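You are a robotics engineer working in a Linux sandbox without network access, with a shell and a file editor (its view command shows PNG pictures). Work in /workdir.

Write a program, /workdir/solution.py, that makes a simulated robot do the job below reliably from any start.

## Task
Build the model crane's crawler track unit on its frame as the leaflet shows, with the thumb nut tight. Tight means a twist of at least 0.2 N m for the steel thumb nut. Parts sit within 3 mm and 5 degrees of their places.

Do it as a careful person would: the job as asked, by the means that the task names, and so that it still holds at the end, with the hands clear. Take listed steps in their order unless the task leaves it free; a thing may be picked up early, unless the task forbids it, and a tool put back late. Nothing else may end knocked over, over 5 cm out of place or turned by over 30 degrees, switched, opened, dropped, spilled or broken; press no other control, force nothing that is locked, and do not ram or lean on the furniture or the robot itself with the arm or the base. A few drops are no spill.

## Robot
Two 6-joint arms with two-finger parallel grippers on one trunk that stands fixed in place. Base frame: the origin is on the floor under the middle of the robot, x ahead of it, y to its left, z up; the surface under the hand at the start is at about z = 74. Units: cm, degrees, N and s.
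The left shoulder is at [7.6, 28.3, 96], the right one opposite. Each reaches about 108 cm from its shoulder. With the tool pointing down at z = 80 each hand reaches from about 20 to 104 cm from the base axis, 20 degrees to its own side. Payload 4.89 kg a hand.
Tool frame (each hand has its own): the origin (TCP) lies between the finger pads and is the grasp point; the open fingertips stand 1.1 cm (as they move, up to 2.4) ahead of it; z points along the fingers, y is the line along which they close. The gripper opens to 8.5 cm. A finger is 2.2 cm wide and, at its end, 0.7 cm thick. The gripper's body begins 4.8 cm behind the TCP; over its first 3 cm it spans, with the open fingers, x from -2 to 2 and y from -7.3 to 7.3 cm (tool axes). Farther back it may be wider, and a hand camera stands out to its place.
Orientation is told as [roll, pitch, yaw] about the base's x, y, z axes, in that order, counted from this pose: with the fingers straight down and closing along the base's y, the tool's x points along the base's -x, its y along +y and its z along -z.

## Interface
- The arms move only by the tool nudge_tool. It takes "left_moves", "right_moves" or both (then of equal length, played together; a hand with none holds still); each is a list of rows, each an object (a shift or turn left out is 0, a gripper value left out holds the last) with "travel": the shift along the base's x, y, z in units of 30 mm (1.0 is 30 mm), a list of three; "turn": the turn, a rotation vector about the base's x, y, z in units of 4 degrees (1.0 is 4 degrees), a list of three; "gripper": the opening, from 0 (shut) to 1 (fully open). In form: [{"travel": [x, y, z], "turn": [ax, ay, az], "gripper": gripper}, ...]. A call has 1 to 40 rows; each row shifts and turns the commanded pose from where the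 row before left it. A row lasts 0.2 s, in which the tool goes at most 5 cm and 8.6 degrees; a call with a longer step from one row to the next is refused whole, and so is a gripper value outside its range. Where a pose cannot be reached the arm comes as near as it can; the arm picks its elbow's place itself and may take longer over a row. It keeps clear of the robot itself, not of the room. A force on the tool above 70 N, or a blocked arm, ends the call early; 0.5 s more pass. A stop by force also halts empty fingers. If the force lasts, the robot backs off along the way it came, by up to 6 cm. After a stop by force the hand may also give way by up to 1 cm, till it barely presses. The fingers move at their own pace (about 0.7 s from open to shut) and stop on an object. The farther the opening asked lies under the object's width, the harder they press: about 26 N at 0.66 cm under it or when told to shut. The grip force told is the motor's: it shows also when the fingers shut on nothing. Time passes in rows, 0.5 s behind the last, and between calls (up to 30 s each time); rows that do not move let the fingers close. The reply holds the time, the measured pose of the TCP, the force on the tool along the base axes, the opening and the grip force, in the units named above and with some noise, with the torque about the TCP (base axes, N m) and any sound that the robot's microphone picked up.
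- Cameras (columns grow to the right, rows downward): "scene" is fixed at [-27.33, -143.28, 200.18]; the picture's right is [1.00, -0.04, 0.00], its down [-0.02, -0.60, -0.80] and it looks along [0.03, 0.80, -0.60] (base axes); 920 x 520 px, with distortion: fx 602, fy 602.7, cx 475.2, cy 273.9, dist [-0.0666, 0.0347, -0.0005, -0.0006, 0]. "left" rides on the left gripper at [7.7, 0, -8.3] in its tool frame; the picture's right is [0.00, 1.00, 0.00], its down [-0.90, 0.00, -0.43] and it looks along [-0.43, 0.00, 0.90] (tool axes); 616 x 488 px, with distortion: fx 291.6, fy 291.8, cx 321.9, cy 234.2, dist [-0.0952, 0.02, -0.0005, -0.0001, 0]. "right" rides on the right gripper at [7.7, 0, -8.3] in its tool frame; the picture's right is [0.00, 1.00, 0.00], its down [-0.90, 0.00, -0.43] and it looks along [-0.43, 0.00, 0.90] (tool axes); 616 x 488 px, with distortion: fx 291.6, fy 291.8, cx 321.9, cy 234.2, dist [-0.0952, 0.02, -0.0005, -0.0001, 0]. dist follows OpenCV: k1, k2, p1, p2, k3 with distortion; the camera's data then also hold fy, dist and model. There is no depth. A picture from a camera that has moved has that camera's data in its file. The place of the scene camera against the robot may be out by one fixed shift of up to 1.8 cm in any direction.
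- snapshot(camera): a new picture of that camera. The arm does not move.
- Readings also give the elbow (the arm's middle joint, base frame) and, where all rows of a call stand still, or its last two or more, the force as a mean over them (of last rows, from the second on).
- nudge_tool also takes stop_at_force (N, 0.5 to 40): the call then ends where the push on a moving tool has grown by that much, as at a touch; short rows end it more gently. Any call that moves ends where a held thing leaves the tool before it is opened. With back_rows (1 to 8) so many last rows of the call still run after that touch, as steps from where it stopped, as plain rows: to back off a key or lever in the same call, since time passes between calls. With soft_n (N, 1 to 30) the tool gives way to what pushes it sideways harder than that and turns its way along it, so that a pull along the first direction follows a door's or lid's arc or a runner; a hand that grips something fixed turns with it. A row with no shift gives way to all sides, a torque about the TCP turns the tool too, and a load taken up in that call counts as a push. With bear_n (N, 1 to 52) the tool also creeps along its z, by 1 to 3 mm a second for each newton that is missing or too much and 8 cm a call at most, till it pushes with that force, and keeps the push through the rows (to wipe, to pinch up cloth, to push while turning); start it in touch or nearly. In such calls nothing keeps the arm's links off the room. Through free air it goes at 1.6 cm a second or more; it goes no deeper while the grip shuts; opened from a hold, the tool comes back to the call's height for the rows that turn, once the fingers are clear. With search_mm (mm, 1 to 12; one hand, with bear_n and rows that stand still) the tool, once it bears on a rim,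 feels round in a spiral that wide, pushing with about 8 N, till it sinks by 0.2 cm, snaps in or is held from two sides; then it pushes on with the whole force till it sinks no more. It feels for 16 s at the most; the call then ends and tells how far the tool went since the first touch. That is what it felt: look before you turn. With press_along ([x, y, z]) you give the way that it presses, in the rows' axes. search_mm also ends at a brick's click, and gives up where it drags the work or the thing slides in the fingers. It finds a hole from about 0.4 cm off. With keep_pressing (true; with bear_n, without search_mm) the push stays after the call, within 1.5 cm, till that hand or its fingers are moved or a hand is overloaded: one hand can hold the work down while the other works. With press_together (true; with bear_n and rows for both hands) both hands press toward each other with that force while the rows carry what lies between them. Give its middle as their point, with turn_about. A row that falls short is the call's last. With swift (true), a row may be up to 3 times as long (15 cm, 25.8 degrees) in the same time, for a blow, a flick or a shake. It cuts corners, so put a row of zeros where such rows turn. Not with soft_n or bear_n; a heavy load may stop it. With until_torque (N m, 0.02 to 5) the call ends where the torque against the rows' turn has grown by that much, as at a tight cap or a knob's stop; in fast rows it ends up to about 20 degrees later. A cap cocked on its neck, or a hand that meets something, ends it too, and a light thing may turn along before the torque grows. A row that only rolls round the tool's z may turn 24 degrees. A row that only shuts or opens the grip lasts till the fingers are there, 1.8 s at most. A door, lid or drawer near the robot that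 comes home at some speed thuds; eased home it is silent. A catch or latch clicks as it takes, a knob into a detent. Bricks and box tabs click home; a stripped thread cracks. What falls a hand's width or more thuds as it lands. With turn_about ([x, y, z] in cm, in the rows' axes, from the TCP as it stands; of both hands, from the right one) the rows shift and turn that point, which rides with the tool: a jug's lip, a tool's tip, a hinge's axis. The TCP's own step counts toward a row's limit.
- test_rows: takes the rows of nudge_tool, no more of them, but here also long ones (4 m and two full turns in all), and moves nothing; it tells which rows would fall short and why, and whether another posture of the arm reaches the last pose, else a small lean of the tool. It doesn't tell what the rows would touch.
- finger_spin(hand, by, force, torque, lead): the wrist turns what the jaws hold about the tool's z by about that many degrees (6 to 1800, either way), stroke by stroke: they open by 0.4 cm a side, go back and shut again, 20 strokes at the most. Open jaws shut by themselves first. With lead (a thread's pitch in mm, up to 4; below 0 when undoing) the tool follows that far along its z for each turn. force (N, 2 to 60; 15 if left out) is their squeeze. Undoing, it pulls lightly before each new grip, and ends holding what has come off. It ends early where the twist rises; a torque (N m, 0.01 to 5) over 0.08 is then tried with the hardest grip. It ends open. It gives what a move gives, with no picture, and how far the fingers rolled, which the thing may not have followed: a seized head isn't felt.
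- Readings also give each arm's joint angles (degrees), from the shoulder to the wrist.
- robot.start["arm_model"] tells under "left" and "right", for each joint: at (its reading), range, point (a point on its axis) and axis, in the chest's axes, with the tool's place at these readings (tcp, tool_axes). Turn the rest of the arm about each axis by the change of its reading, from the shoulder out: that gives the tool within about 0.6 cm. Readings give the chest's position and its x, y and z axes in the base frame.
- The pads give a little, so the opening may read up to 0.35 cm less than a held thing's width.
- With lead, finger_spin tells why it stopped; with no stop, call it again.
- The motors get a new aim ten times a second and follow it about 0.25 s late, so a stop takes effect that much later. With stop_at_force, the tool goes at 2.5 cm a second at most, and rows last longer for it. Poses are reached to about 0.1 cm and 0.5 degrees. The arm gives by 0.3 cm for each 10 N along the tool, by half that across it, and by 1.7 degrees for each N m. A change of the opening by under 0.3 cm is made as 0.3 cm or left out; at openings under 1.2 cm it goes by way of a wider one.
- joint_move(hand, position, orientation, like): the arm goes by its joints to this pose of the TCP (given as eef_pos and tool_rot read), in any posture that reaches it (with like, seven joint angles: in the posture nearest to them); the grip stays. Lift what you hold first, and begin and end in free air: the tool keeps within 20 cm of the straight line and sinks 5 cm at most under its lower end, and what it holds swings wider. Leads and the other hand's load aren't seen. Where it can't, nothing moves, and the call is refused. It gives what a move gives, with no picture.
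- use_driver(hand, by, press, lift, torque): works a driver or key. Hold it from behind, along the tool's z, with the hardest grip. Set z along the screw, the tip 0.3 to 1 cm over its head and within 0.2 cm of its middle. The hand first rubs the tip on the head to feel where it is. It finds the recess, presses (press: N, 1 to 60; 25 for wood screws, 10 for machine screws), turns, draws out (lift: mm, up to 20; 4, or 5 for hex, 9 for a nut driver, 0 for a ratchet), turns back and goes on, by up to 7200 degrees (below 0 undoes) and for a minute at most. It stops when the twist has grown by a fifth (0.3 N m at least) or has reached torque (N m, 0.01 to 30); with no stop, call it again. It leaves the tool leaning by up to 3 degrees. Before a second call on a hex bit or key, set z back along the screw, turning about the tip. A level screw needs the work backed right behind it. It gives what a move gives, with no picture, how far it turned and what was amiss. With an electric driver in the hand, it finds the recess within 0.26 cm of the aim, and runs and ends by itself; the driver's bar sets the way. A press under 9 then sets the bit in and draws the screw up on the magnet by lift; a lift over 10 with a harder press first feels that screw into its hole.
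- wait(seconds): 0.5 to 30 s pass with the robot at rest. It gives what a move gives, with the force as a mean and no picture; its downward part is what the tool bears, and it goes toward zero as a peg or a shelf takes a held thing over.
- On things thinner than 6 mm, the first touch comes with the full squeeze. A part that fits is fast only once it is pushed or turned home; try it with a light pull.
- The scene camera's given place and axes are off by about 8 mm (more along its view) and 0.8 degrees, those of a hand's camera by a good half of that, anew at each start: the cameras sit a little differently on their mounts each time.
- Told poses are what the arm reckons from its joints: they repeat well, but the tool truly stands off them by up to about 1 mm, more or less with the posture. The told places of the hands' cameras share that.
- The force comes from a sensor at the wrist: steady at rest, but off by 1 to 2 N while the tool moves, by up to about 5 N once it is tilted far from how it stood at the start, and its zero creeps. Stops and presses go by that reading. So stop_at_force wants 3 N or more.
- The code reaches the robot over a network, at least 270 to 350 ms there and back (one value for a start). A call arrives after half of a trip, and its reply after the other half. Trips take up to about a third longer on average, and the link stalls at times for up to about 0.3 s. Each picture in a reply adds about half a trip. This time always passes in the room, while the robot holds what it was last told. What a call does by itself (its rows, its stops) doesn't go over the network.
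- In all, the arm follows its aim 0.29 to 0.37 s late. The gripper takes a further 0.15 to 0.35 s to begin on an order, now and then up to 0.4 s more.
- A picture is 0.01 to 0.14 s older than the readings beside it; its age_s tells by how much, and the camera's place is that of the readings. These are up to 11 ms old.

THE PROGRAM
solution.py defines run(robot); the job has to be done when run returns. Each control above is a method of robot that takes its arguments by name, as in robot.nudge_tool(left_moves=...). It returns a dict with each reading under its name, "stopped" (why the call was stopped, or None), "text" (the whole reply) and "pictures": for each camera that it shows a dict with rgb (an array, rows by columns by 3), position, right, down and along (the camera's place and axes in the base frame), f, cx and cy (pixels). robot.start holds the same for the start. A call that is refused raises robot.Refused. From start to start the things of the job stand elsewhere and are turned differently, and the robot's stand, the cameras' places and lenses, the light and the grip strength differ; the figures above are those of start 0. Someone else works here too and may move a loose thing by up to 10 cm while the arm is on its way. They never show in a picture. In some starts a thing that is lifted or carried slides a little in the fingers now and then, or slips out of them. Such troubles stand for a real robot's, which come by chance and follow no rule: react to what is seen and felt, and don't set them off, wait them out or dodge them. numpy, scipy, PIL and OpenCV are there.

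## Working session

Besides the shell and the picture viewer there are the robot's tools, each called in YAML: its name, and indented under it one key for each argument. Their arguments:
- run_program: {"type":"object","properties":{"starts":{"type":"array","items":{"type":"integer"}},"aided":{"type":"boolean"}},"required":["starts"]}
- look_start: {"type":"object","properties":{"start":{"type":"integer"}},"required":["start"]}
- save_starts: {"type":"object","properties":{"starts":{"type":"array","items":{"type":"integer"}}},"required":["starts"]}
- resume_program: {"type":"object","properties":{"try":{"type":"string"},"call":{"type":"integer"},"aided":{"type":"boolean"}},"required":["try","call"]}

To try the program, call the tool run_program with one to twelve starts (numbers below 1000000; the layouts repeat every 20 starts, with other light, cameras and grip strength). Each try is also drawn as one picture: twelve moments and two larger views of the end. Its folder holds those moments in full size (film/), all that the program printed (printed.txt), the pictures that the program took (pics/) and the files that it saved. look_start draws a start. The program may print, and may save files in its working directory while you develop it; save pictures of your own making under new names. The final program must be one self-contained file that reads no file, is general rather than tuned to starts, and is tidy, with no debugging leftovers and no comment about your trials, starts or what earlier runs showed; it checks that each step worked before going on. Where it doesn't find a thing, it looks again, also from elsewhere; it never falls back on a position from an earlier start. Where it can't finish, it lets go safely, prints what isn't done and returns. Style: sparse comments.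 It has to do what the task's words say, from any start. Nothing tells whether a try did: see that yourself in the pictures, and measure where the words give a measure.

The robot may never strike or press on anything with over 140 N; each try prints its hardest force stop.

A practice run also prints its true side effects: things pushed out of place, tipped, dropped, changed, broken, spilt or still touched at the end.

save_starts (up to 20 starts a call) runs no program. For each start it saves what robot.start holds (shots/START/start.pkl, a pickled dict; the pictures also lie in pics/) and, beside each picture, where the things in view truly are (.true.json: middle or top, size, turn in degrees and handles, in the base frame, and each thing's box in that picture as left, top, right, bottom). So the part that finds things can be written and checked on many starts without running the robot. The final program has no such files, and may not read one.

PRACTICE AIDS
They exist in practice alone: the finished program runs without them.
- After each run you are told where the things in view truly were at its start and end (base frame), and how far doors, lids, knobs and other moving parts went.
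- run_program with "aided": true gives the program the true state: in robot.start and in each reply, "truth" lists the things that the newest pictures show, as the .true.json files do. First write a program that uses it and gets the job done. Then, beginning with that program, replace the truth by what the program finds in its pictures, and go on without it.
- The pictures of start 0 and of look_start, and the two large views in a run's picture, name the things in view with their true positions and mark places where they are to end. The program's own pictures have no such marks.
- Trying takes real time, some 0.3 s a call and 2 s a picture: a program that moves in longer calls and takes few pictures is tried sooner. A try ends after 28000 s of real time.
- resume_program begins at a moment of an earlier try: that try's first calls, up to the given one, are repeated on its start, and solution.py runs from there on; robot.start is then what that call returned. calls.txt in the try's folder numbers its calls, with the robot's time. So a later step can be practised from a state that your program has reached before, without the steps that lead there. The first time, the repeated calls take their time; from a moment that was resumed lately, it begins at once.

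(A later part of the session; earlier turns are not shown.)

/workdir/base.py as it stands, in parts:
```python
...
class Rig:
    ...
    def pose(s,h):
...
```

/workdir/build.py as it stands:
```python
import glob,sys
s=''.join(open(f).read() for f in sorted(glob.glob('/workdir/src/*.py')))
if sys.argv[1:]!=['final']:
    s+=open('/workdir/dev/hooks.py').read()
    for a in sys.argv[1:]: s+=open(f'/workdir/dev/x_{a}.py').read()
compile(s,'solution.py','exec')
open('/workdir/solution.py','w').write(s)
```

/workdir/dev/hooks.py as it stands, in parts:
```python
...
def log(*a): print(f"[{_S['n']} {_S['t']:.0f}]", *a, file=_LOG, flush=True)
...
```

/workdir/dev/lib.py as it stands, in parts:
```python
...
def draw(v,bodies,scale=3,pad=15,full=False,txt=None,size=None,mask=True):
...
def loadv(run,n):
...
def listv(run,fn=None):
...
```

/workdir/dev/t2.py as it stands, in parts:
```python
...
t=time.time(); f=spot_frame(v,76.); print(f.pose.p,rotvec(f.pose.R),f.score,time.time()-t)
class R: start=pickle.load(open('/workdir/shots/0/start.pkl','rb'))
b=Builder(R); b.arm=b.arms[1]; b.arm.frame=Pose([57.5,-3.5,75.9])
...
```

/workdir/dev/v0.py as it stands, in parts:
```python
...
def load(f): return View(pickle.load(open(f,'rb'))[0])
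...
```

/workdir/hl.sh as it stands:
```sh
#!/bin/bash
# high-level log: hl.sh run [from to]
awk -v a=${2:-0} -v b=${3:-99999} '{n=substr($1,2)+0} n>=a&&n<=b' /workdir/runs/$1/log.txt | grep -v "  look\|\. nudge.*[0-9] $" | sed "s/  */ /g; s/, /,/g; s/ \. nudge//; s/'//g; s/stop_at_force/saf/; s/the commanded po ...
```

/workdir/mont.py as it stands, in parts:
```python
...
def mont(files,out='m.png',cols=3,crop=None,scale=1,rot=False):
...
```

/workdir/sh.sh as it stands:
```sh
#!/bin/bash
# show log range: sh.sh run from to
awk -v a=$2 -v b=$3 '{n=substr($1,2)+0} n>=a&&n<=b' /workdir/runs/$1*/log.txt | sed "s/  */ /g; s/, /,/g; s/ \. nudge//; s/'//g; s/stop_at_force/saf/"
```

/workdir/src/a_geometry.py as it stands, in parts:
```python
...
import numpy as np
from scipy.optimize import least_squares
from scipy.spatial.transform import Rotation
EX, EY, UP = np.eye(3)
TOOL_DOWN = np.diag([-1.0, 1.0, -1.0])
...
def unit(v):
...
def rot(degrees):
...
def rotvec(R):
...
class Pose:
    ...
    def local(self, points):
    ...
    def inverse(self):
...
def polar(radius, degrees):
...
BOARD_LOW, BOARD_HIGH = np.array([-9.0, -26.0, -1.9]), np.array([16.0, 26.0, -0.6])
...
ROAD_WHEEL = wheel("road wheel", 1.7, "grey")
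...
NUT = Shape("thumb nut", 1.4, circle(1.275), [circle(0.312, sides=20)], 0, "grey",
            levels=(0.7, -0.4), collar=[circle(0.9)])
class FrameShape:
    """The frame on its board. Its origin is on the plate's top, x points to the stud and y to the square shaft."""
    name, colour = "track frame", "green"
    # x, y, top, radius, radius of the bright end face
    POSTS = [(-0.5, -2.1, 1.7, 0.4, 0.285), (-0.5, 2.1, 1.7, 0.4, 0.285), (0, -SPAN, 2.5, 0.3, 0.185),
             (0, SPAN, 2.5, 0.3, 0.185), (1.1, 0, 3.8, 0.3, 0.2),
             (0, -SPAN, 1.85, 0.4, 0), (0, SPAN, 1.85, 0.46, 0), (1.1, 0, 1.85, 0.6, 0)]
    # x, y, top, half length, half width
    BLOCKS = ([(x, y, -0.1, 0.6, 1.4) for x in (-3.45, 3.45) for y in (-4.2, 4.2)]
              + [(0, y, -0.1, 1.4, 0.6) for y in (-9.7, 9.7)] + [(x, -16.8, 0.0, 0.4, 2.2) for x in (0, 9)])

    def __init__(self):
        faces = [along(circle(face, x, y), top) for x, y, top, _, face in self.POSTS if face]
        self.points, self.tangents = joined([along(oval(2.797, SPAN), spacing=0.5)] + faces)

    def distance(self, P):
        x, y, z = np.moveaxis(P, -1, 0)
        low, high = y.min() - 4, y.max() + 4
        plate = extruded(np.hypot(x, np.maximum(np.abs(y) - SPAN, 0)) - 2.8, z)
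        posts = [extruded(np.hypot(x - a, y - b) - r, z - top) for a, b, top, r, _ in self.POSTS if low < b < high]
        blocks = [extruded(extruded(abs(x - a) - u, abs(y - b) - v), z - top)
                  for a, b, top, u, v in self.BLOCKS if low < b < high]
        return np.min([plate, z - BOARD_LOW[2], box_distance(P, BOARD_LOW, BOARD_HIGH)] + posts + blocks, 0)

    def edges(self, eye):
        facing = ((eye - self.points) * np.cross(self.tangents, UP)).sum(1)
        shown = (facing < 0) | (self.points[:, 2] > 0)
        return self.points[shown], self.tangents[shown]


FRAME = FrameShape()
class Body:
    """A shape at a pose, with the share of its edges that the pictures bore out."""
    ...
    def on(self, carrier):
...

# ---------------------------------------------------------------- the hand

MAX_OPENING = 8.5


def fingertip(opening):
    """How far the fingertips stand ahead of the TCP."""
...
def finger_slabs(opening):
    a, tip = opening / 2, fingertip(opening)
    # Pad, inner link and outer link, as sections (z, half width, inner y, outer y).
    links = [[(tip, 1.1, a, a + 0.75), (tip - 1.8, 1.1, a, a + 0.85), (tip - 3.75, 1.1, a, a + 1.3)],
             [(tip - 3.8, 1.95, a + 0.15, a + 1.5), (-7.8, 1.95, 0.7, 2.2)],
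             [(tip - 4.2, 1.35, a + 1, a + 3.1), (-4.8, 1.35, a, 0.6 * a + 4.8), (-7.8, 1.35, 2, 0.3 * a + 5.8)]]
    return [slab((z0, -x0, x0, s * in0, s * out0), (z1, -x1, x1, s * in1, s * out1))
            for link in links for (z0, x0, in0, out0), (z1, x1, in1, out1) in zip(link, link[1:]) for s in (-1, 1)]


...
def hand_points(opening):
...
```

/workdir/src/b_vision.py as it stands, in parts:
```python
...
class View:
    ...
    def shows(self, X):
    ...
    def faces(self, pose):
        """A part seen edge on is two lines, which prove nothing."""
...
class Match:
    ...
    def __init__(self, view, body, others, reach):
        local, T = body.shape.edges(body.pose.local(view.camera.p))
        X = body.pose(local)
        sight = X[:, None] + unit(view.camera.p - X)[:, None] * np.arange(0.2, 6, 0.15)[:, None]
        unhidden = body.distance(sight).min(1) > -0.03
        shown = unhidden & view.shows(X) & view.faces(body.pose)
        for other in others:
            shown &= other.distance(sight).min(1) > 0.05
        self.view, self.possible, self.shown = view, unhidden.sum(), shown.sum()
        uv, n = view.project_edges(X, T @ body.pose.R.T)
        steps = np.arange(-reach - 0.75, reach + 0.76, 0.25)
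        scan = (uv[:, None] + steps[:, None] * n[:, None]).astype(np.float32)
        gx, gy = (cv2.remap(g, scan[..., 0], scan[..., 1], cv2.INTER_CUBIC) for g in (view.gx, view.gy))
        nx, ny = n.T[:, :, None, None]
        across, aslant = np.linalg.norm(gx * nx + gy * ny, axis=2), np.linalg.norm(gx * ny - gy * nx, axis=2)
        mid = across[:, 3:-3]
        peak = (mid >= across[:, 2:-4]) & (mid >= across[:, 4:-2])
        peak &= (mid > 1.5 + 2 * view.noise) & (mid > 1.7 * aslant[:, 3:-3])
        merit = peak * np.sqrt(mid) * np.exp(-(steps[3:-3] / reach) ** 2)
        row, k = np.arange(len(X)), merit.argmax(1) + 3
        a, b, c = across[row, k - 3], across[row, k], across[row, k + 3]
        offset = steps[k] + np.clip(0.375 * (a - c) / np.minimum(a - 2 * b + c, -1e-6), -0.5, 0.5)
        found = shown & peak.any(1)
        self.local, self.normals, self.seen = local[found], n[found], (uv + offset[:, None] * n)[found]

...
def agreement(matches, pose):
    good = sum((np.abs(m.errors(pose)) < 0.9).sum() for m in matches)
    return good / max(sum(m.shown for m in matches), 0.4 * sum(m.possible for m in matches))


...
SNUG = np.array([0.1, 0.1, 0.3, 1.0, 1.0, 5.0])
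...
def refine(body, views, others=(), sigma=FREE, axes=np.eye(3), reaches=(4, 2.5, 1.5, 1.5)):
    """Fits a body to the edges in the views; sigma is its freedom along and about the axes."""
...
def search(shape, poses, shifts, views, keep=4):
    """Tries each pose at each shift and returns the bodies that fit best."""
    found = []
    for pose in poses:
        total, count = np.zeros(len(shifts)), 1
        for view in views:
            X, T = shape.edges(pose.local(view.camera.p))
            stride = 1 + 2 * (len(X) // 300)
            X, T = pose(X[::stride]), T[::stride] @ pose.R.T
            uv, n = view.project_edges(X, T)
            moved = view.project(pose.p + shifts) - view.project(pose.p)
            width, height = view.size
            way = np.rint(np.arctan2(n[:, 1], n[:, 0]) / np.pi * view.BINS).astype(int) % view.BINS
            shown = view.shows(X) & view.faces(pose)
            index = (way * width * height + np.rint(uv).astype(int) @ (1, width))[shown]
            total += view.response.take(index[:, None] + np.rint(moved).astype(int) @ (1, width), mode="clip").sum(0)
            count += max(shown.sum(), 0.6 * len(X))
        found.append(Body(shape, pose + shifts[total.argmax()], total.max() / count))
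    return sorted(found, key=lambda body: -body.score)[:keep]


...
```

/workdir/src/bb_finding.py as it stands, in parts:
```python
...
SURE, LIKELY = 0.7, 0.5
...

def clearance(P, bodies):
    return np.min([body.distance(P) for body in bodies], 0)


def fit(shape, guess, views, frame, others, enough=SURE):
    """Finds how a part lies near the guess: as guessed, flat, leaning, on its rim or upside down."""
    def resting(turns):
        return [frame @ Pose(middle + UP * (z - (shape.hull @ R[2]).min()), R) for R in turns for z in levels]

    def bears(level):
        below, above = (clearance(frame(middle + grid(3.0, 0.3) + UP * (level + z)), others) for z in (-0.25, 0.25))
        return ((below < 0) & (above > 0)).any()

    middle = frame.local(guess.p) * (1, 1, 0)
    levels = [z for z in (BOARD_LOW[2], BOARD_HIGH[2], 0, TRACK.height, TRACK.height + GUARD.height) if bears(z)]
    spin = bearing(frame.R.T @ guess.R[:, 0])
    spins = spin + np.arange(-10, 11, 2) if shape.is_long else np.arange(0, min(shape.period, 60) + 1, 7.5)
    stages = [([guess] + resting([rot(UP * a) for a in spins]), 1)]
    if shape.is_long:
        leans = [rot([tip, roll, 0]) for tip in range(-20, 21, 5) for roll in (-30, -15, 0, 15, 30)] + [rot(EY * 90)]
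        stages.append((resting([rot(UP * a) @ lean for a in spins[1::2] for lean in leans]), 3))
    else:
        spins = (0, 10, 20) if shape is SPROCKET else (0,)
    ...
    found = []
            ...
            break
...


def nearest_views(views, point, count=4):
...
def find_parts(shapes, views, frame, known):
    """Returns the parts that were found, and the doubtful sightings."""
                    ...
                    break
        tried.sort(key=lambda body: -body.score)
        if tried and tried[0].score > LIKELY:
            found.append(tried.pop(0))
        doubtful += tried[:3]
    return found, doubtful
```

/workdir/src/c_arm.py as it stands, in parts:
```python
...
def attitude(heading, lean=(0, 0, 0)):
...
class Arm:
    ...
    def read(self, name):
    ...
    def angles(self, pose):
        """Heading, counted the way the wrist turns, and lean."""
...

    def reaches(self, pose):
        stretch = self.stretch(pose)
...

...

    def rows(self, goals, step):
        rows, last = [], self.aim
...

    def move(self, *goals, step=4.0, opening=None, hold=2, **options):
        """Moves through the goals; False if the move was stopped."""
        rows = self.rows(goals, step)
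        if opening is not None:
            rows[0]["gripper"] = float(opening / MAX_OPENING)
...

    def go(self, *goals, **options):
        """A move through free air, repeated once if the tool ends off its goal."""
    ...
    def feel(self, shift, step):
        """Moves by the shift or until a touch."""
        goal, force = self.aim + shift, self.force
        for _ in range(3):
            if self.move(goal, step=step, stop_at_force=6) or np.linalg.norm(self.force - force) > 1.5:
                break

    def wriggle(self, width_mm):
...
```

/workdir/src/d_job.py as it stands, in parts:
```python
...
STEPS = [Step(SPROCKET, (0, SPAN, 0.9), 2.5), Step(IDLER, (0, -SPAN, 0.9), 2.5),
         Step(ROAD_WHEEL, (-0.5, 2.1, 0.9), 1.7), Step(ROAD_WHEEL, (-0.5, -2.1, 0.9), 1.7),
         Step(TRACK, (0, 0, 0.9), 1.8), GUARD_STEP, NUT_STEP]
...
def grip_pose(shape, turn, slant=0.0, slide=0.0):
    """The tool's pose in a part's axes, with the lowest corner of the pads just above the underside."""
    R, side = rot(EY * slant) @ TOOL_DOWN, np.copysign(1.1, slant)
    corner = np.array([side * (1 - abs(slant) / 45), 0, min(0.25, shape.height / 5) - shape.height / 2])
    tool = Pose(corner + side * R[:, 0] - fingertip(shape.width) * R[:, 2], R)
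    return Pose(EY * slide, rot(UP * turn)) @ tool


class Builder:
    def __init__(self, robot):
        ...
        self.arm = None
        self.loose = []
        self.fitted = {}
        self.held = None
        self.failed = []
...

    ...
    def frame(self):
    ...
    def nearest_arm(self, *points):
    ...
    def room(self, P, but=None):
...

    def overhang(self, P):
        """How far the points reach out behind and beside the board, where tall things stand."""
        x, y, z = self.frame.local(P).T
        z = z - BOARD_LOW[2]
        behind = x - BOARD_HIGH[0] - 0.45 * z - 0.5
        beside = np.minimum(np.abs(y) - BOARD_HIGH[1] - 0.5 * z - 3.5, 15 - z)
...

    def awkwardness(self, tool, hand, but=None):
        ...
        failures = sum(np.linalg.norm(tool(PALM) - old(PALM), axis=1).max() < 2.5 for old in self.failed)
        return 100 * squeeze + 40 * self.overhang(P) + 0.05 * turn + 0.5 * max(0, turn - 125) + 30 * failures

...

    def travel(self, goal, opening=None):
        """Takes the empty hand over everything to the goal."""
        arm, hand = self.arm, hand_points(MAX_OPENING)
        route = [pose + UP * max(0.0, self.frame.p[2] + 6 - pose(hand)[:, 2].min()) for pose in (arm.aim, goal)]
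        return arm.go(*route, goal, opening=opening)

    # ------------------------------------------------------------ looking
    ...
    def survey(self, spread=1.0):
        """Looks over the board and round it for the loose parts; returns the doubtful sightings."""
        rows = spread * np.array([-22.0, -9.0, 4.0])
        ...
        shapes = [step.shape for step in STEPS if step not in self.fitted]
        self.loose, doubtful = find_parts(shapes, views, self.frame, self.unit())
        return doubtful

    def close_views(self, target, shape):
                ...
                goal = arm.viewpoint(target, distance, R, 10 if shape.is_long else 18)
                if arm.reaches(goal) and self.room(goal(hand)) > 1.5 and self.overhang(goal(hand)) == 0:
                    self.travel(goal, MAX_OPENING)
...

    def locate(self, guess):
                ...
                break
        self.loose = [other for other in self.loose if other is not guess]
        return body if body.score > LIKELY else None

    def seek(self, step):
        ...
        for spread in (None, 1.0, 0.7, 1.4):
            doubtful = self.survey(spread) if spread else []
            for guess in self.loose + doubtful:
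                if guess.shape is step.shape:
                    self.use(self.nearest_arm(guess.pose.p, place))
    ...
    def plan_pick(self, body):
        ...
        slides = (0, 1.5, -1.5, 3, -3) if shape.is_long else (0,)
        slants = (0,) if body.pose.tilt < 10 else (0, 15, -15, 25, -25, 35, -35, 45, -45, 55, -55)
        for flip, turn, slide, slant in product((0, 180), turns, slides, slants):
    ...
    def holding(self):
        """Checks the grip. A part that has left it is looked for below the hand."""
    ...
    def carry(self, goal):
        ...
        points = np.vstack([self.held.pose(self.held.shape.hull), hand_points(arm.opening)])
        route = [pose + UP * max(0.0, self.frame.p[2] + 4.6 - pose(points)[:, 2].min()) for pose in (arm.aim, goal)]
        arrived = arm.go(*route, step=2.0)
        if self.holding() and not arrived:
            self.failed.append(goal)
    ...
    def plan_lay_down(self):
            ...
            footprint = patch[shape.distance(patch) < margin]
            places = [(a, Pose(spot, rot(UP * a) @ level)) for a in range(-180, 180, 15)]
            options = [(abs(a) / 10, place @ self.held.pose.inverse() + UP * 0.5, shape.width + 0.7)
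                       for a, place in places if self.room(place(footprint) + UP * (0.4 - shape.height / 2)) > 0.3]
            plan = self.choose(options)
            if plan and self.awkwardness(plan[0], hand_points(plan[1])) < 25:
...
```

```bash
cd /workdir && python3 - <<'EOF'
s=open('src/b_vision.py').read()
s=s.replace('''        unhidden = body.distance(sight).min(1) > -0.03
        shown = unhidden & view.shows(X) & view.faces(body.pose)
''','''        unhidden = (body.distance(sight).min(1) > -0.03) & view.faces(body.pose)
        shown = unhidden & view.shows(X)
''')
s=s.replace("0.4 * sum(m.possible for m in matches))","0.4 * sum(m.possible for m in matches), 25 * len(matches))")
s=s.replace('''        for other in others:
            shown &= other.distance(sight).min(1) > 0.05
''','''        shown &= clearance(sight, others, 0.1).min(1) > 0.05
''')
s=s.replace('''        shown = unhidden & view.shows(X)
        shown &= clear''','''        shown = unhidden & view.shows(X) & (clear''').replace("others, 0.1).min(1) > 0.05\n","others, 0.1).min(1) > 0.05)\n")
open('src/b_vision.py','w').write(s)
s=open('src/bb_finding.py').read()
a=s.index('def clearance'); b=s.index('def fit(')
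s=s[:a]+s[b:]
open('src/bb_finding.py','w').write(s)
s=open('src/a_geometry.py').read()
s=s.replace('''

# ---------------------------------------------------------------- the hand''','''

def clearance(P, bodies, limit=2.0):
    """Distance from each point to the nearest body, up to the limit."""
    distance = np.full(P.shape[:-1], limit)
    for body in bodies:
        near = np.linalg.norm(P - body.pose.p, axis=-1) < body.shape.radius + 0.3 + limit
        if near.any():
            distance[near] = np.minimum(distance[near], body.distance(P[near]))
    return distance


# ---------------------------------------------------------------- the hand''')
s=s.replace('name, colour = "track frame", "green"','name, colour, radius = "track frame", "green", np.inf')
open('src/a_geometry.py','w').write(s)
s=open('src/d_job.py').read()
s=s.replace('''    R, side = rot(EY * slant) @ TOOL_DOWN, np.copysign(1.1, slant)
    corner = np.array([side * (1 - abs(slant) / 45), 0, min(0.25, shape.height / 5) - shape.height / 2])
    tool = Pose(corner + side * R[:, 0] - fingertip(shape.width) * R[:, 2], R)
''','''    R, side = rot(EY * slant) @ TOOL_DOWN, np.copysign(1.0, slant)
    out = PAD * (1 - abs(slant) / 45) if abs(slant) < 45 else max(0.0, 0.3 - 2 * PAD * R[0, 0] - shape.half[0])
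    corner = np.array([side * out, 0, min(0.25, shape.height / 5) - shape.height / 2])
    tool = Pose(corner + side * PAD * R[:, 0] - fingertip(shape.width) * R[:, 2], R)
''')
s=s.replace("(0, 15, -15, 25, -25, 35, -35, 45, -45, 55, -55)","(0, 15, -15, 25, -25, 35, -35, 45, -45, 53, -53, 60, -60)")
open('src/d_job.py','w').write(s)
s=open('src/a_geometry.py').read()
s=s.replace("MAX_OPENING = 8.5\n","MAX_OPENING = 8.5\nPAD = 1.1\n").replace("(tip, 1.1, a, a + 0.75), (tip - 1.8, 1.1, a, a + 0.85), (tip - 3.75, 1.1,","(tip, PAD, a, a + 0.75), (tip - 1.8, PAD, a, a + 0.85), (tip - 3.75, PAD,")
open('src/a_geometry.py','w').write(s)
s=open('src/c_arm.py').read()
s=s.replace('''        """Moves by the shift or until a touch."""
        goal, force = self.aim + shift, self.force
        for _ in range(3):
            if self.move(goal, step=step, stop_at_force=6) or np.linalg.norm(self.force - force) > 1.5:
                break
''','''        """Moves by the shift, or until a touch has been felt twice."""
        goal, opening = self.aim + shift, self.opening
        if not self.move(goal, step=step, stop_at_force=6) and self.opening > opening - 0.5:
            self.move(goal, step=min(step, 0.15), stop_at_force=6)
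''')
open('src/c_arm.py','w').write(s)
EOF
cat >> dev/lib.py <<'EOF'
class FakeRobot:
    start=pickle.load(open('/workdir/shots/0/start.pkl','rb'))
def builder(v):
    b=Builder(FakeRobot()); b.arm=[a for a in b.arms if a.side==v.d['side']][0]; b.arm.frame=v.frame; b.loose=list(v.loose)
    b.fitted={k:x.on(v.frame.inverse()) for k,x in zip(STEPS,v.fitted)}; b.held=v.held
    return b
def surveys(run):
    fs=listv(run,'survey'); return [[loadv(run,f) for f in fs[k:k+9]] for k in range(0,len(fs),9)]
def bs(b,fr): return f"{b.shape.name[:5]} {fr.local(b.pose.p).round(1)} t{b.pose.tilt:.0f} s{b.score:.2f}".replace('  ',' ')
EOF
cd dev; cat > s9.py <<'EOF'
import lib
from lib import *
_fit=lib.fit
def fit2(shape,guess,views,frame,*a,**k):
    t=time.time(); b=_fit(shape,guess,views,frame,*a,**k); print('  ',bs(b,frame),f'v{len(views)} {time.time()-t:.0f}s',end=';'); return b
lib.fit=fit2
for run in sys.argv[1:]:
    vs=surveys(run)[0]; fr=vs[-1].frame; t=time.time()
    F,D=find_parts([s.shape for s in STEPS],vs,fr,[Body(FRAME,fr)]); print(time.time()-t)
    B=builder(vs[-1]); B.loose=F
    for b in F:
        B.arm=B.nearest_arm(b.pose.p,fr.p); B.arm.frame=fr; t=time.time(); p=B.plan_pick(b)
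        print(bs(b,fr),p and (B.arm.angles(p[0]),p[1],(p[0].inverse()@b.pose).tilt),f'{time.time()-t:.0f}s')
EOF
python3 s9.py 008_start2 008_start9 | sed 's/np.float64//g; s/\(\.[0-9]\)[0-9]\{4,\}/\1/g'; cd ..; ./hl.sh 008_start9 | grep -i "track\|guard\|nut" | grep -v "refine meas" | sed -n 7,42p | cut -c1-200
```

```text
   crawl [10.5 -0.  0.3] t2 s0.66 v4 1s;   guard [ 4.6 -16.9  0.3] t0 s0.85 v4 1s;   drive [-5.3 24.5 0.3] t0 s0.79 v4 1s;   idler [ 17.1 -13.  -0.2] t29 s0.79 v4 2s;   road [-10.1 -4.1 -0.5] t35 s0.74 v4 0s;   road [-11.  6.7 -0.3] t90 s0.40 v4 3s;   road [-10.6  6.7 -0.1] t48 s0.28 v4 3s;   road [-9.1 3.1 0.4] t44 s0.02 v4 3s;   road [-8.8 -1.5 1.4] t61 s0.31 v4 4s;   road [-10.4  6.8 -0.5] t41 s0.17 v4 3s;   road [-11.  6.7 -0.3] t90 s0.41 v4 4s;   road [-9.1 3.1 0.4] t44 s-0.09 v4 3s;   thumb [-11.  6.2 -1.2] t0 s0.27 v4 2s;   thumb [-10.8  7.2 -1.2] t10 s0.32 v4 2s;   thumb [-11.  6.2 -1.2] t5 s0.31 v4 2s;   thumb [-8.7 -1.7 0.2] t10 s0.25 v4 2s;   thumb [-8.7 0.3 0.2] t49 s0.08 v4 2s;   thumb [-10.8  6.3 -0.7] t11 s0.32 v4 2s;   thumb [ -2.4 -23.4  0. ] t0 s0.72 v4 0s;43.0
crawl [10.5 -0.  0.3] t2 s0.66 (((-90.2), array([-0.497, -1.539,  0.   ])), (6.6), (0.0)) 0s
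guard [ 4.6 -16.9  0.3] t0 s0.85 (((-0.1), array([-0.107, -0.056,  0.   ])), (4.0), (8.5e-07)) 0s
drive [-5.3 24.5 0.3] t0 s0.79 (((-6.7), array([-0.027, -0.021,  0.   ])), (5.6), (0.0)) 0s
idler [ 17.1 -13.  -0.2] t29 s0.79 (((4.0), array([ 2.21 , -5.569,  0.   ])), (5.6), (35.0)) 0s
road [-10.1 -4.1 -0.5] t35 s0.74 (((-2.8), array([  0.783, -34.863,   0.   ])), (4.6), (1.7e-06)) 0s
thumb [ -2.4 -23.4  0. ] t0 s0.72 (((-48.4), array([-0.064,  0.033,  0.   ])), (3.75), (8.5e-07)) 0s
   crawl [11.5 14.5 0.3] t1 s0.73 v4 1s;   guard [ 4.5 -16.7  0.6] t0 s0.89 v4 0s;   drive [-1.5 13.7 0.3] t0 s0.89 v4 0s;   idler [ 7.3 -7.5 0.4] t0 s0.93 v4 0s;   road [-0.9 25.  0.3] t0 s0.91 v4 0s;   road [-6.7 -2.6 0.3] t0 s0.87 v4 0s;   thumb [-10.2 -9.5 -0.9] t31 s0.42 v4 2s;   thumb [-8.7 2.4 1. ] t51 s0.30 v4 2s;   thumb [-0.7 25.1 0.6] t20 s-0.52 v4 2s;   thumb [-10.1 -9.4 -1.2] t32 s0.31 v4 2s;   thumb [-8.6 4.2 0.1] t54 s-0.14 v4 2s;   thumb [-10.2 -10.3 -0.9] t52 s0.35 v4 2s;   thumb [-10.3 -9.6 -0.9] t29 s0.43 v4 2s;20.9
crawl [11.5 14.5 0.3] t1 s0.73 (((-88.5), array([ 0.106, -0.678,  0.   ])), (6.6), (0.0)) 0s
guard [ 4.5 -16.7  0.6] t0 s0.89 (((0.0), array([ 0.115,  0.086, -0.   ])), (4.0), (0.0)) 0s
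drive [-1.5 13.7 0.3] t0 s0.89 (((-49.8), array([ 0.032,  0.093, -0.   ])), (5.6), (1.2e-06)) 0s
idler [ 7.3 -7.5 0.4] t0 s0.93 (((31.6), array([ 0.012,  0.188, -0.   ])), (5.6), (0.0)) 0s
road [-0.9 25.  0.3] t0 s0.91 (((-6.5), array([-0.055,  0.141,  0.   ])), (4.6), (0.0)) 0s
road [-6.7 -2.6 0.3] t0 s0.87 (((-36.6), array([ 0.039,  0.1  , -0.   ])), (4.6), (0.0)) 0s
[115 304] find_parts -> ((track [73.91 21.02 76.28] n=[-0.5 -0.1] yaw=1.4 s=0.73,guard plate [ 66.97 -10.21 76.51] n=[ 0.2 -0.2] yaw=90.0 s=0.88,idler [66.41 -0.46 76.72] n=[10.8 -5.4] yaw=42.3 s=0.92
[198 520] find_parts -> ((track [73.91 21.02 76.28] n=[-0.7 -0.1] yaw=1.4 s=0.73,guard plate [ 66.98 -10.20 76.49] n=[ 0.1 -0.2] yaw=90.1 s=0.89,road [61.55 24.74 76.25] n=[ 0.2 -0. ] yaw=47.2 s=0.92)
[225 594] locate (track [73.91 21.02 76.28] n=[-0.7 -0.1] yaw=1.4 s=0.73) -> track [73.95 21.01 76.25 ] n=[-0.7 0. ] yaw=1.4 s=0.83 
[227 601] refine pick track [11.54 14.51 0.39] n=[-0.5 -0.2] yaw=1.3 s=0.78
[232 611] HELD track [-0.04 0. 1.45] n=[0.3 0.3] yaw=89.8 s=0.83 => track [-0.01 0.01 1.46 ] n=[0.4 0.6] yaw=89.8 s=0.71 True
[234 617] HELD track [-0.01 0.01 1.46 ] n=[0.4 0.6] yaw=89.8 s=0.71 => track [-0.00 0.02 1.90] n=[ 0.5 -0.8] yaw=90.1 s=0.71 True
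[243 641] refine inspect track [-0.06 -0.11 0.90] n=[-0.8 0.1] yaw=0.3 s=0.77
[248 655] locate (guard plate [ 66.98 -10.20 76.49] n=[ 0.1 -0.2] yaw=90.1 s=0.89) -> guard plate [ 67.02 -10.21 76.38] n=[ 0.1 -0. ] yaw=90.2 s=1.00 
[250 659] refine pick guard plate [ 4.42 -16.79 0.51] n=[-0.1 0. ] yaw=89.9 s=0.97
[255 669] HELD guard plate [-0.00 0. 2.21] n=[-0.1 -0.2] yaw=89.5 s=1.00 => guard plate [-0.02 0.06 2.19] n=[-0. -0.1] yaw=89.7 s=0.94 True
[257 674] HELD guard plate [-0.02 0.06 2.19] n=[-0. -0.1] yaw=89.7 s=0.94 => guard plate [-0.03 0.05 2.39] n=[-0.2 0. ] yaw=90.0 s=0.90 True
[267 699] refine inspect guard plate [ 0.44 -0.04 2.28] n=[0.6 0.1] yaw=-0.3 s=0.88
[286 734] find_parts -> ((),(nut [52.27 -3.37 75.21] n=[-27.9 1.4] yaw=-26.9 s=0.43,nut [52.32 -3.50 75.32] n=[-34.2 10.2] yaw=-7.2 s=0.41,nut [52.29 -3.21 74.85] n=[ -3.6 -43.5] yaw=13.4 s=0.28)) cpu
[295 776] locate (nut [52.27 -3.37 75.21] n=[-27.9 1.4] yaw=-26.9 s=0.43) -> nut [52.05 -3.44 75.23] n=[-57.3 -0.1] yaw=84.3 s=0.70 cpu5
[303 800] locate (nut [52.05 -3.44 75.23] n=[-57.3 -0.1] yaw=84.3 s=0.70) -> nut [52.04 -3.42 75.24 ] n=[-57.3 -0.6] yaw=90.0 s=0.67 cpu5
[311 822] locate (nut [52.04 -3.42 75.24 ] n=[-57.3 -0.6] yaw=90.0 s=0.67) -> nut [52.05 -3.43 75.20] n=[-57.3 -0. ] yaw=89.4 s=0.66 cpu5
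[319 844] locate (nut [52.05 -3.43 75.20] n=[-57.3 -0. ] yaw=89.4 s=0.66) -> nut [52.04 -3.43 75.25] n=[-57.3 -0.1] yaw=88.4 s=0.67 cpu5
[323 855] locate (nut [52.04 -3.43 75.25] n=[-57.3 -0.1] yaw=88.4 s=0.67) -> nut [52.01 -3.42 75.27] n=[-57.3 -0.4] yaw=90.0 s=0.72 
[327 862] locate (nut [52.01 -3.42 75.27] n=[-57.3 -0.4] yaw=90.0 s=0.72) -> nut [52.02 -3.41 75.24] n=[-57.3 -0.1] yaw=-87.1 s=0.72 
[335 882] locate (nut [52.02 -3.41 75.24] n=[-57.3 -0.1] yaw=-87.1 s=0.72) -> nut [52.05 -3.43 75.21] n=[-57.3 0.1] yaw=68.8 s=0.64 cpu4
[343 904] locate (nut [52.05 -3.43 75.21] n=[-57.3 0.1] yaw=68.8 s=0.64) -> nut [52.05 -3.43 75.22] n=[-57.3 -0.4] yaw=86.2 s=0.69 cpu4
[347 914] locate (nut [52.05 -3.43 75.22] n=[-57.3 -0.4] yaw=86.2 s=0.69) -> nut [52.07 -3.42 75.17] n=[-57.3 -0.4] yaw=-88.4 s=0.75 
[355 934] locate (nut [52.07 -3.42 75.17] n=[-57.3 -0.4] yaw=-88.4 s=0.75) -> nut [52.05 -3.43 75.22] n=[-57.3 -0.5] yaw=-88.7 s=0.66 cpu5
[363 957] locate (nut [52.05 -3.43 75.22] n=[-57.3 -0.5] yaw=-88.7 s=0.66) -> nut [52.06 -3.43 75.21] n=[-57.3 -0.3] yaw=-88.3 s=0.69 cpu5
[367 967] locate (nut [52.06 -3.43 75.21] n=[-57.3 -0.3] yaw=-88.3 s=0.69) -> nut [52.04 -3.42 75.24] n=[-57.3 -0.1] yaw=27.4 s=0.72 
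```

```bash
cd /workdir && ./sh.sh 008_start9 86 97 | grep -v "look\|refine" | cut -c1-330;  ./hl.sh 008_start9 | grep "HELD" | cut -c1-150 | awk -F'=>' '{print substr($1,1,10) $2}'
cd dev; cat > s10.py <<'EOF'
from lib import *
ims=[]
for run,sh in (('008_start2',ROAD_WHEEL),('008_start9',NUT)):
    v=loadv(run,listv(run)[-1]); B=builder(v); b=[x for x in B.loose if x.shape is sh][0]
    p=B.plan_pick(b); print(bs(b,v.frame),p and (B.arm.angles(p[0]),p[1],(p[0].inverse()@b.pose).tilt,B.awkwardness(p[0],hand_points(p[1]),b)))
    if p:
        B.held=b.on(p[0].inverse()); B.loose.remove(b); Arm.tool=property(lambda s,t=p[0]:t); t=time.time(); g=B.plan_lay_down(); print(v.frame.local(g.p),B.arm.angles(g),time.time()-t)
    for w in nearest_views(surveys(run)[0],b.pose.p,6):
        r=refine(b,[w],[Body(FRAME,v.frame)],SNUG)
        ims.append(draw(w,r,size=200,txt=f"{v.frame.local(w.camera.p)[:2].round()} {r.score:.2f} n{w.noise:.1f}"))
mont(ims,'/workdir/m.png',cols=6)
EOF
python3 s10.py
```

```text
[86 230] HELD idler wheel [-0.043 0. 1.531] n=[-0.5 -0. ] yaw=0.3 s=0.97 => idler wheel [-0.044 0.057 1.562] n=[-0.7 0.1] yaw=0.4 s=0.98 True
[86 230] plan_seat -> [ 0. -6.3 0.9] n=[ 0. -0.] yaw=40.0 
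[87 233] r [62.53,0.17,82.95] [0.1,1.0,39.5] F [0.7,-0.6,0.4] M [0.08,0.11,-0.02] w 2.52 1.9 [stopped in row 8 (right hand): the held thing left the tool; the commanded pose is now the measured one]
[87 233] carry -> False 
[87 233] insert (step1) -> False 
[87 233] attempt (step1) -> None 
[88 238] r [41.99,-44.93,105.03] [-0.2,-0.2,0.1] F [0.4,0.1,0.0] M [-0.01,0.07,-0.01] w 0.0 18.4 
[89 243] l [65.4,0.18,83.24] [0.0,-0.1,0.0] F [-0.4,0.0,0.2] M [0.0,-0.04,0.01] w 8.53 0.2 
[91 246] l [62.38,0.21,83.87] [0.0,-25.1,0.3] F [-0.5,-0.8,-0.3] M [0.11,-0.08,0.09] w 8.53 0.0 
[93 254] l [62.84,0.64,83.87] [0.0,-20.1,50.1] F [-1.4,-0.2,0.5] M [0.03,-0.19,-0.05] w 8.53 0.1 
[95 259] l [62.85,-0.2,83.87] [0.0,-19.9,-49.8] F [-0.3,-0.2,0.0] M [0.01,-0.04,0.05] w 8.53 0.1 
[96 259] locate (idler wheel [62.505 0.227 76.901] n=[0.2 0.2] yaw=39.9 s=0.98) -> None cpu11
[97 271] l [74.2,24.57,94.07] [0.0,-0.3,0.0] F [-1.2,-0.5,0.0] M [0.07,-0.18,0.0] w 8.53 0.1 
[63 176] H sprocket [0.02 0.02 1.38] n=[0.1 0.2] yaw=135.0 s=0.85 True
[65 179] H sprocket [0.03 0.02 1.38] n=[0.3 0.1] yaw=135.0 s=0.92 True
[86 230] H idler [-0.04 0.05 1.56] n=[-0.7 0.1] yaw=0.4 s=0.98 True
[126 354]  idler [-0.03 0.05 1.61] n=[ 0. -0.6] yaw=10.1 s=1.00 True
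[128 358]  idler [-0.02 0.05 1.6 ] n=[ 0.2 -0.7] yaw=10.2 s=1.00 True
[149 408]  road [-0.07 0.01 1.59] n=[-0.4 0. ] yaw=79.5 s=0.97 True
[168 456]  road [-0.00 0.01 1.76] n=[-0.1 0.1] yaw=70.0 s=0.97 True
[170 460]  road [0.00 0.01 1.75] n=[-0.2 0.1] yaw=69.9 s=0.95 True
[210 559]  road [-0.01 0.01 1.72] n=[-0.2 0.1] yaw=60.0 s=1.00 True
[212 564]  road [-0.01 0.01 1.72] n=[-0.3 -0.1] yaw=60.0 s=0.97 True
[232 611]  track [-0.01 0.01 1.46 ] n=[0.4 0.6] yaw=89.8 s=0.71 True
[234 617]  track [-0.00 0.02 1.90] n=[ 0.5 -0.8] yaw=90.1 s=0.71 True
[255 669]  guard plate [-0.02 0.06 2.19] n=[-0. -0.1] yaw=89.7 s=0.94 True
[257 674]  guard plate [-0.03 0.05 2.39] n=[-0.2 0. ] yaw=90.0 s=0.90 True
road [-10.8  6.8 -0.3] t90 s1.00 ((np.float64(2.0564209633165476), array([ -4.177, -30.229,   0.   ])), np.float64(4.6), np.float64(60.000000000000036), np.float64(2.0451280655130604))
[-3.806 14.863  1.773] (np.float64(35.73676867856448), array([-35.044,  48.703,   0.   ])) 0.1743302345275879
thumb [-10.4 -9.9 -0.7] t89 s1.00 ((np.float64(1.2645733661662746), array([ -3.052, -29.312,   0.   ])), np.float64(3.75), np.float64(59.99999999999999), np.float64(2.742548686110891))
[ -6.382 -12.921   1.804] (np.float64(-146.16485878920835), array([ 33.408, -49.839,   0.   ])) 0.07002091407775879
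```

View /workdir/m.png

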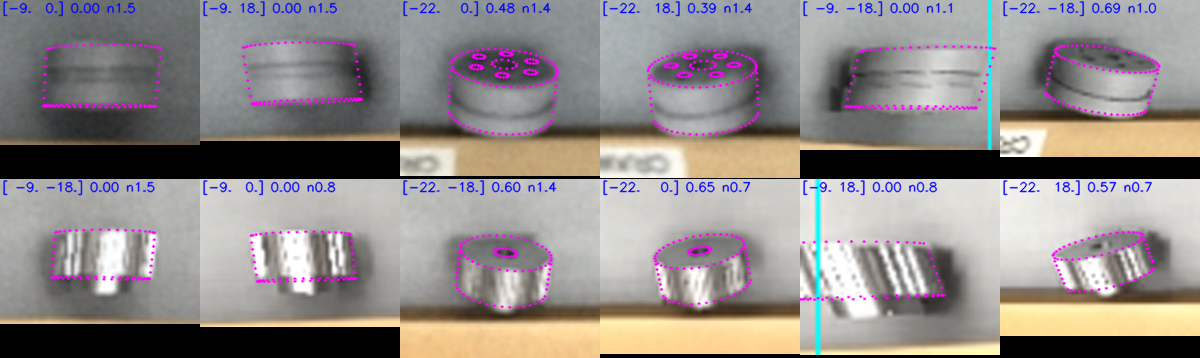

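```bash
cd /workdir && python3 - <<'EOF'
s=open('src/b_vision.py').read()
s=s.replace('''        total, count = np.zeros(len(shifts)), 1
        for view in views:
''','''        total, count = np.zeros(len(shifts)), 0
        for view in (view for view in views if view.faces(pose)):
''').replace("shown = view.shows(X) & view.faces(pose)","shown = view.shows(X)").replace("total.max() / count))","total.max() / max(count, 25 * len(views))))")
open('src/b_vision.py','w').write(s)

s=open('src/bb_finding.py').read()
a=s.index('        tried.sort(key')
s=s[:a]+'''        tried.sort(key=lambda body: -body.score)
        if tried and tried[0].score > LIKELY:
            found.append(tried.pop(0))
        for body in tried:
            rivals = [other.pose.p for other in doubtful if other.shape is shape] + [other.pose.p for other in found]
            if body.score > 0.2 and all(np.linalg.norm(body.pose.p - p) > 1.5 for p in rivals):
                doubtful.append(body)
    return found, doubtful

'''
open('src/bb_finding.py','w').write(s)

s=open('src/c_arm.py').read()
a=s.index('    def rows('); b=s.index('        if opening is not None:')
s=s[:a]+'''    def path(self, start, goal, step):
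        (h0, lean0), (h1, lean1) = self.angles(start), self.angles(goal)
        turn = abs(h1 - h0) + np.linalg.norm(lean1 - lean0)
        n = int(max(np.linalg.norm(goal.p - start.p) / step, turn / min(8.0, 4 * step))) + 1
        return [Pose(start.p + t * (goal.p - start.p), attitude(h0 + t * (h1 - h0), lean0 + t * (lean1 - lean0)))
                for t in np.arange(1, n + 1) / n]

    def move(self, *goals, step=4.0, opening=None, hold=2, **options):
        """Moves through the goals; False if the move was stopped."""
        poses = [self.aim]
        for goal in goals:
            poses += self.path(poses[-1], goal, step)
        rows = [{"travel": ((b.p - a.p) / 3).tolist(), "turn": (rotvec(b.R @ a.R.T) / 4).tolist()}
                for a, b in zip(poses, poses[1:])]
'''+s[b:]
s=s.replace('''    def reaches(self''','''    def wrist_points(self, pose):
        """Points round the wrist's joints, which stand out to the arm's own side."""
        stretch = self.stretch(pose)
        ahead = unit(stretch * (1, 1, 0))
        out = np.cross(UP, ahead) * np.sign(self.shoulder[1])
        ring = polar(6.0, np.arange(0, 360, 45)) @ (ahead, UP)
        return np.vstack([self.shoulder + stretch + out * aside + ring for aside in (-6, 6, 19)])

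    def reaches(self''')
open('src/c_arm.py','w').write(s)

s=open('src/a_geometry.py').read()
s=s.replace("from scipy.optimize","from scipy.ndimage import maximum_filter1d\nfrom scipy.optimize")
open('src/a_geometry.py','w').write(s)

s=open('src/d_job.py').read()
s=s.replace('''    def overhang(self, P):
        """How far the points reach out behind and beside the board, where tall things stand."""
        x, y, z = self.frame.local(P).T
''','''    def overhang(self, tool, hand):
        """How far hand and wrist reach out behind and beside the board, where tall things stand."""
        x, y, z = self.frame.local(np.vstack([tool(hand), self.arm.wrist_points(tool)])).T
''')
s=s.replace("behind = x - BOARD_HIGH[0] - 0.45 * z - 0.5","behind = np.minimum(x - BOARD_HIGH[0] - 0.45 * z - 0.5, 29 - z)")
s=s.replace("40 * self.overhang(P) + 0.05 * turn + 0.5 * max(0, turn - 125) + 30 * failures","40 * self.overhang(tool, hand) + turn / 20 + max(0, turn - 125) / 2 + 30 * failures").replace("self.overhang(goal(hand)) == 0","self.overhang(goal, hand) == 0")
a=s.index('        route = [pose + UP * max(0.0, self.frame.p[2] + 4.6'); b=s.index('        if self.holding() and not arrived')
s=s[:a]+'''        start, end = (self.raised(pose, points, 1.7) for pose in (arm.aim, goal))
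        route = [start] + arm.path(start, end, 1.0)
        lifts = [next((z for z in np.arange(0, 8, 0.4) if self.room(pose(points) + UP * z) > 0.6), 8.0) for pose in route]
        route = [pose + UP * z for pose, z in zip(route, maximum_filter1d(lifts, 7))]
        arrived = arm.go(*route[:-1:2], route[-1], step=2.5)
'''+s[b:]
s=s.replace('''        arm, hand = self.arm, hand_points(MAX_OPENING)
        route = [pose + UP * max(0.0, self.frame.p[2] + 6 - pose(hand)[:, 2].min()) for pose in (arm.aim, goal)]
        return arm.go(*route, goal, opening=opening)
''','''        route = [self.raised(pose, hand_points(MAX_OPENING), 6.0) for pose in (self.arm.aim, goal)]
        return self.arm.go(*route, goal, opening=opening)
''')
s=s.replace('''    def travel(self''','''    def raised(self, pose, points, height):
        return pose + UP * max(0.0, self.frame.p[2] + height - pose(points)[:, 2].min())

    def travel(self''')
s=s.replace('''for the loose parts; returns the doubtful sightings."""''','''for the loose parts."""''')
s=s.replace('''        self.loose, doubtful = find_parts(shapes, views, self.frame, self.unit())
        return doubtful
''','''        self.loose, self.doubtful = find_parts(shapes, views, self.frame, self.unit())
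''')
s=s.replace('''            doubtful = self.survey(spread) if spread else []
            for guess in self.loose + doubtful:
''','''            if spread:
                self.survey(spread)
            for guess in self.loose + self.doubtful:
''')
s=s.replace('''        self.loose = [other for other in self.loose if other is not guess]
''','''        (self.loose if guess in self.loose else self.doubtful).remove(guess)
''')
s=s.replace("        self.loose = []\n","        self.loose = []\n        self.doubtful = []\n")
s=s.replace('''            places = [(a, Pose(spot, rot(UP * a) @ level)) for a in range(-180, 180, 15)]
            options = [(abs(a) / 10, place @ self.held.pose.inverse() + UP * 0.5, shape.width + 0.7)
                       for a, place in places if self.room(place(footprint) + UP * (0.4 - shape.height / 2)) > 0.3]
''','''            options = []
            for turn in range(-180, 180, 15):
                place = Pose(spot, rot(UP * turn) @ level)
                tool = place @ self.held.pose.inverse() + UP * 0.5
                if self.room(place(footprint) + UP * (0.4 - shape.height / 2)) > 0.3:
                    options.append((abs(turn) / 10 - 30 * tool.R[:, 2] @ self.frame.R[:, 0], tool, shape.width + 0.7))
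''')
open('src/d_job.py','w').write(s)
EOF
python3 build.py trace
cat > chk.py <<'EOF'
"""brief per-run digest from log.txt"""
import sys,re,glob
for d in sorted(sum([glob.glob(f'/workdir/runs/{a}*') for a in sys.argv[1:]],[]),key=lambda d:(d[14:17],int(d.split('start')[1]))):
    L=open(d+'/log.txt').read().split('\n'); out=[]; cur=''
    for l in L:
        if 'find_parts' in l: cur+='V'
        if 'locate' in l and '-> None' in l: cur+='?'
        if 'plan_pick  -> None' in l: cur+='N'
        if '] pick  -> False' in l: cur+='p'
        if 'left the tool' in l: cur+='D'
        if 'search_mm' in l: cur+='w'
        if '] lay_down' in l: cur+='L'
        if 'REFUSED' in l: cur+='R'
        if 'carry  -> False' in l and not cur.endswith('D'): cur+='c'
        if 'stopped in row' in l and not any(k in l for k in('left the tool','as much as was asked','it sank and')): cur+='!'
        if 'nut_height  ->' in l: cur+=' '+l.split('->')[1].strip()[:4]
        if 'rose to the torque' in l: cur+=' T'
        m=re.search(r'\[(\d+) .*attempt \(step(\d)',l)
        if m: out.append(f"{'SIRrTGN'[int(m.group(2))]}"+(f":{cur}@{m.group(1)}" if cur.strip('w') else cur)); cur=''
    print(d[14:],' '.join(out),cur,'|',L[-2][:22])
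EOF
```

```text
(no output)
```

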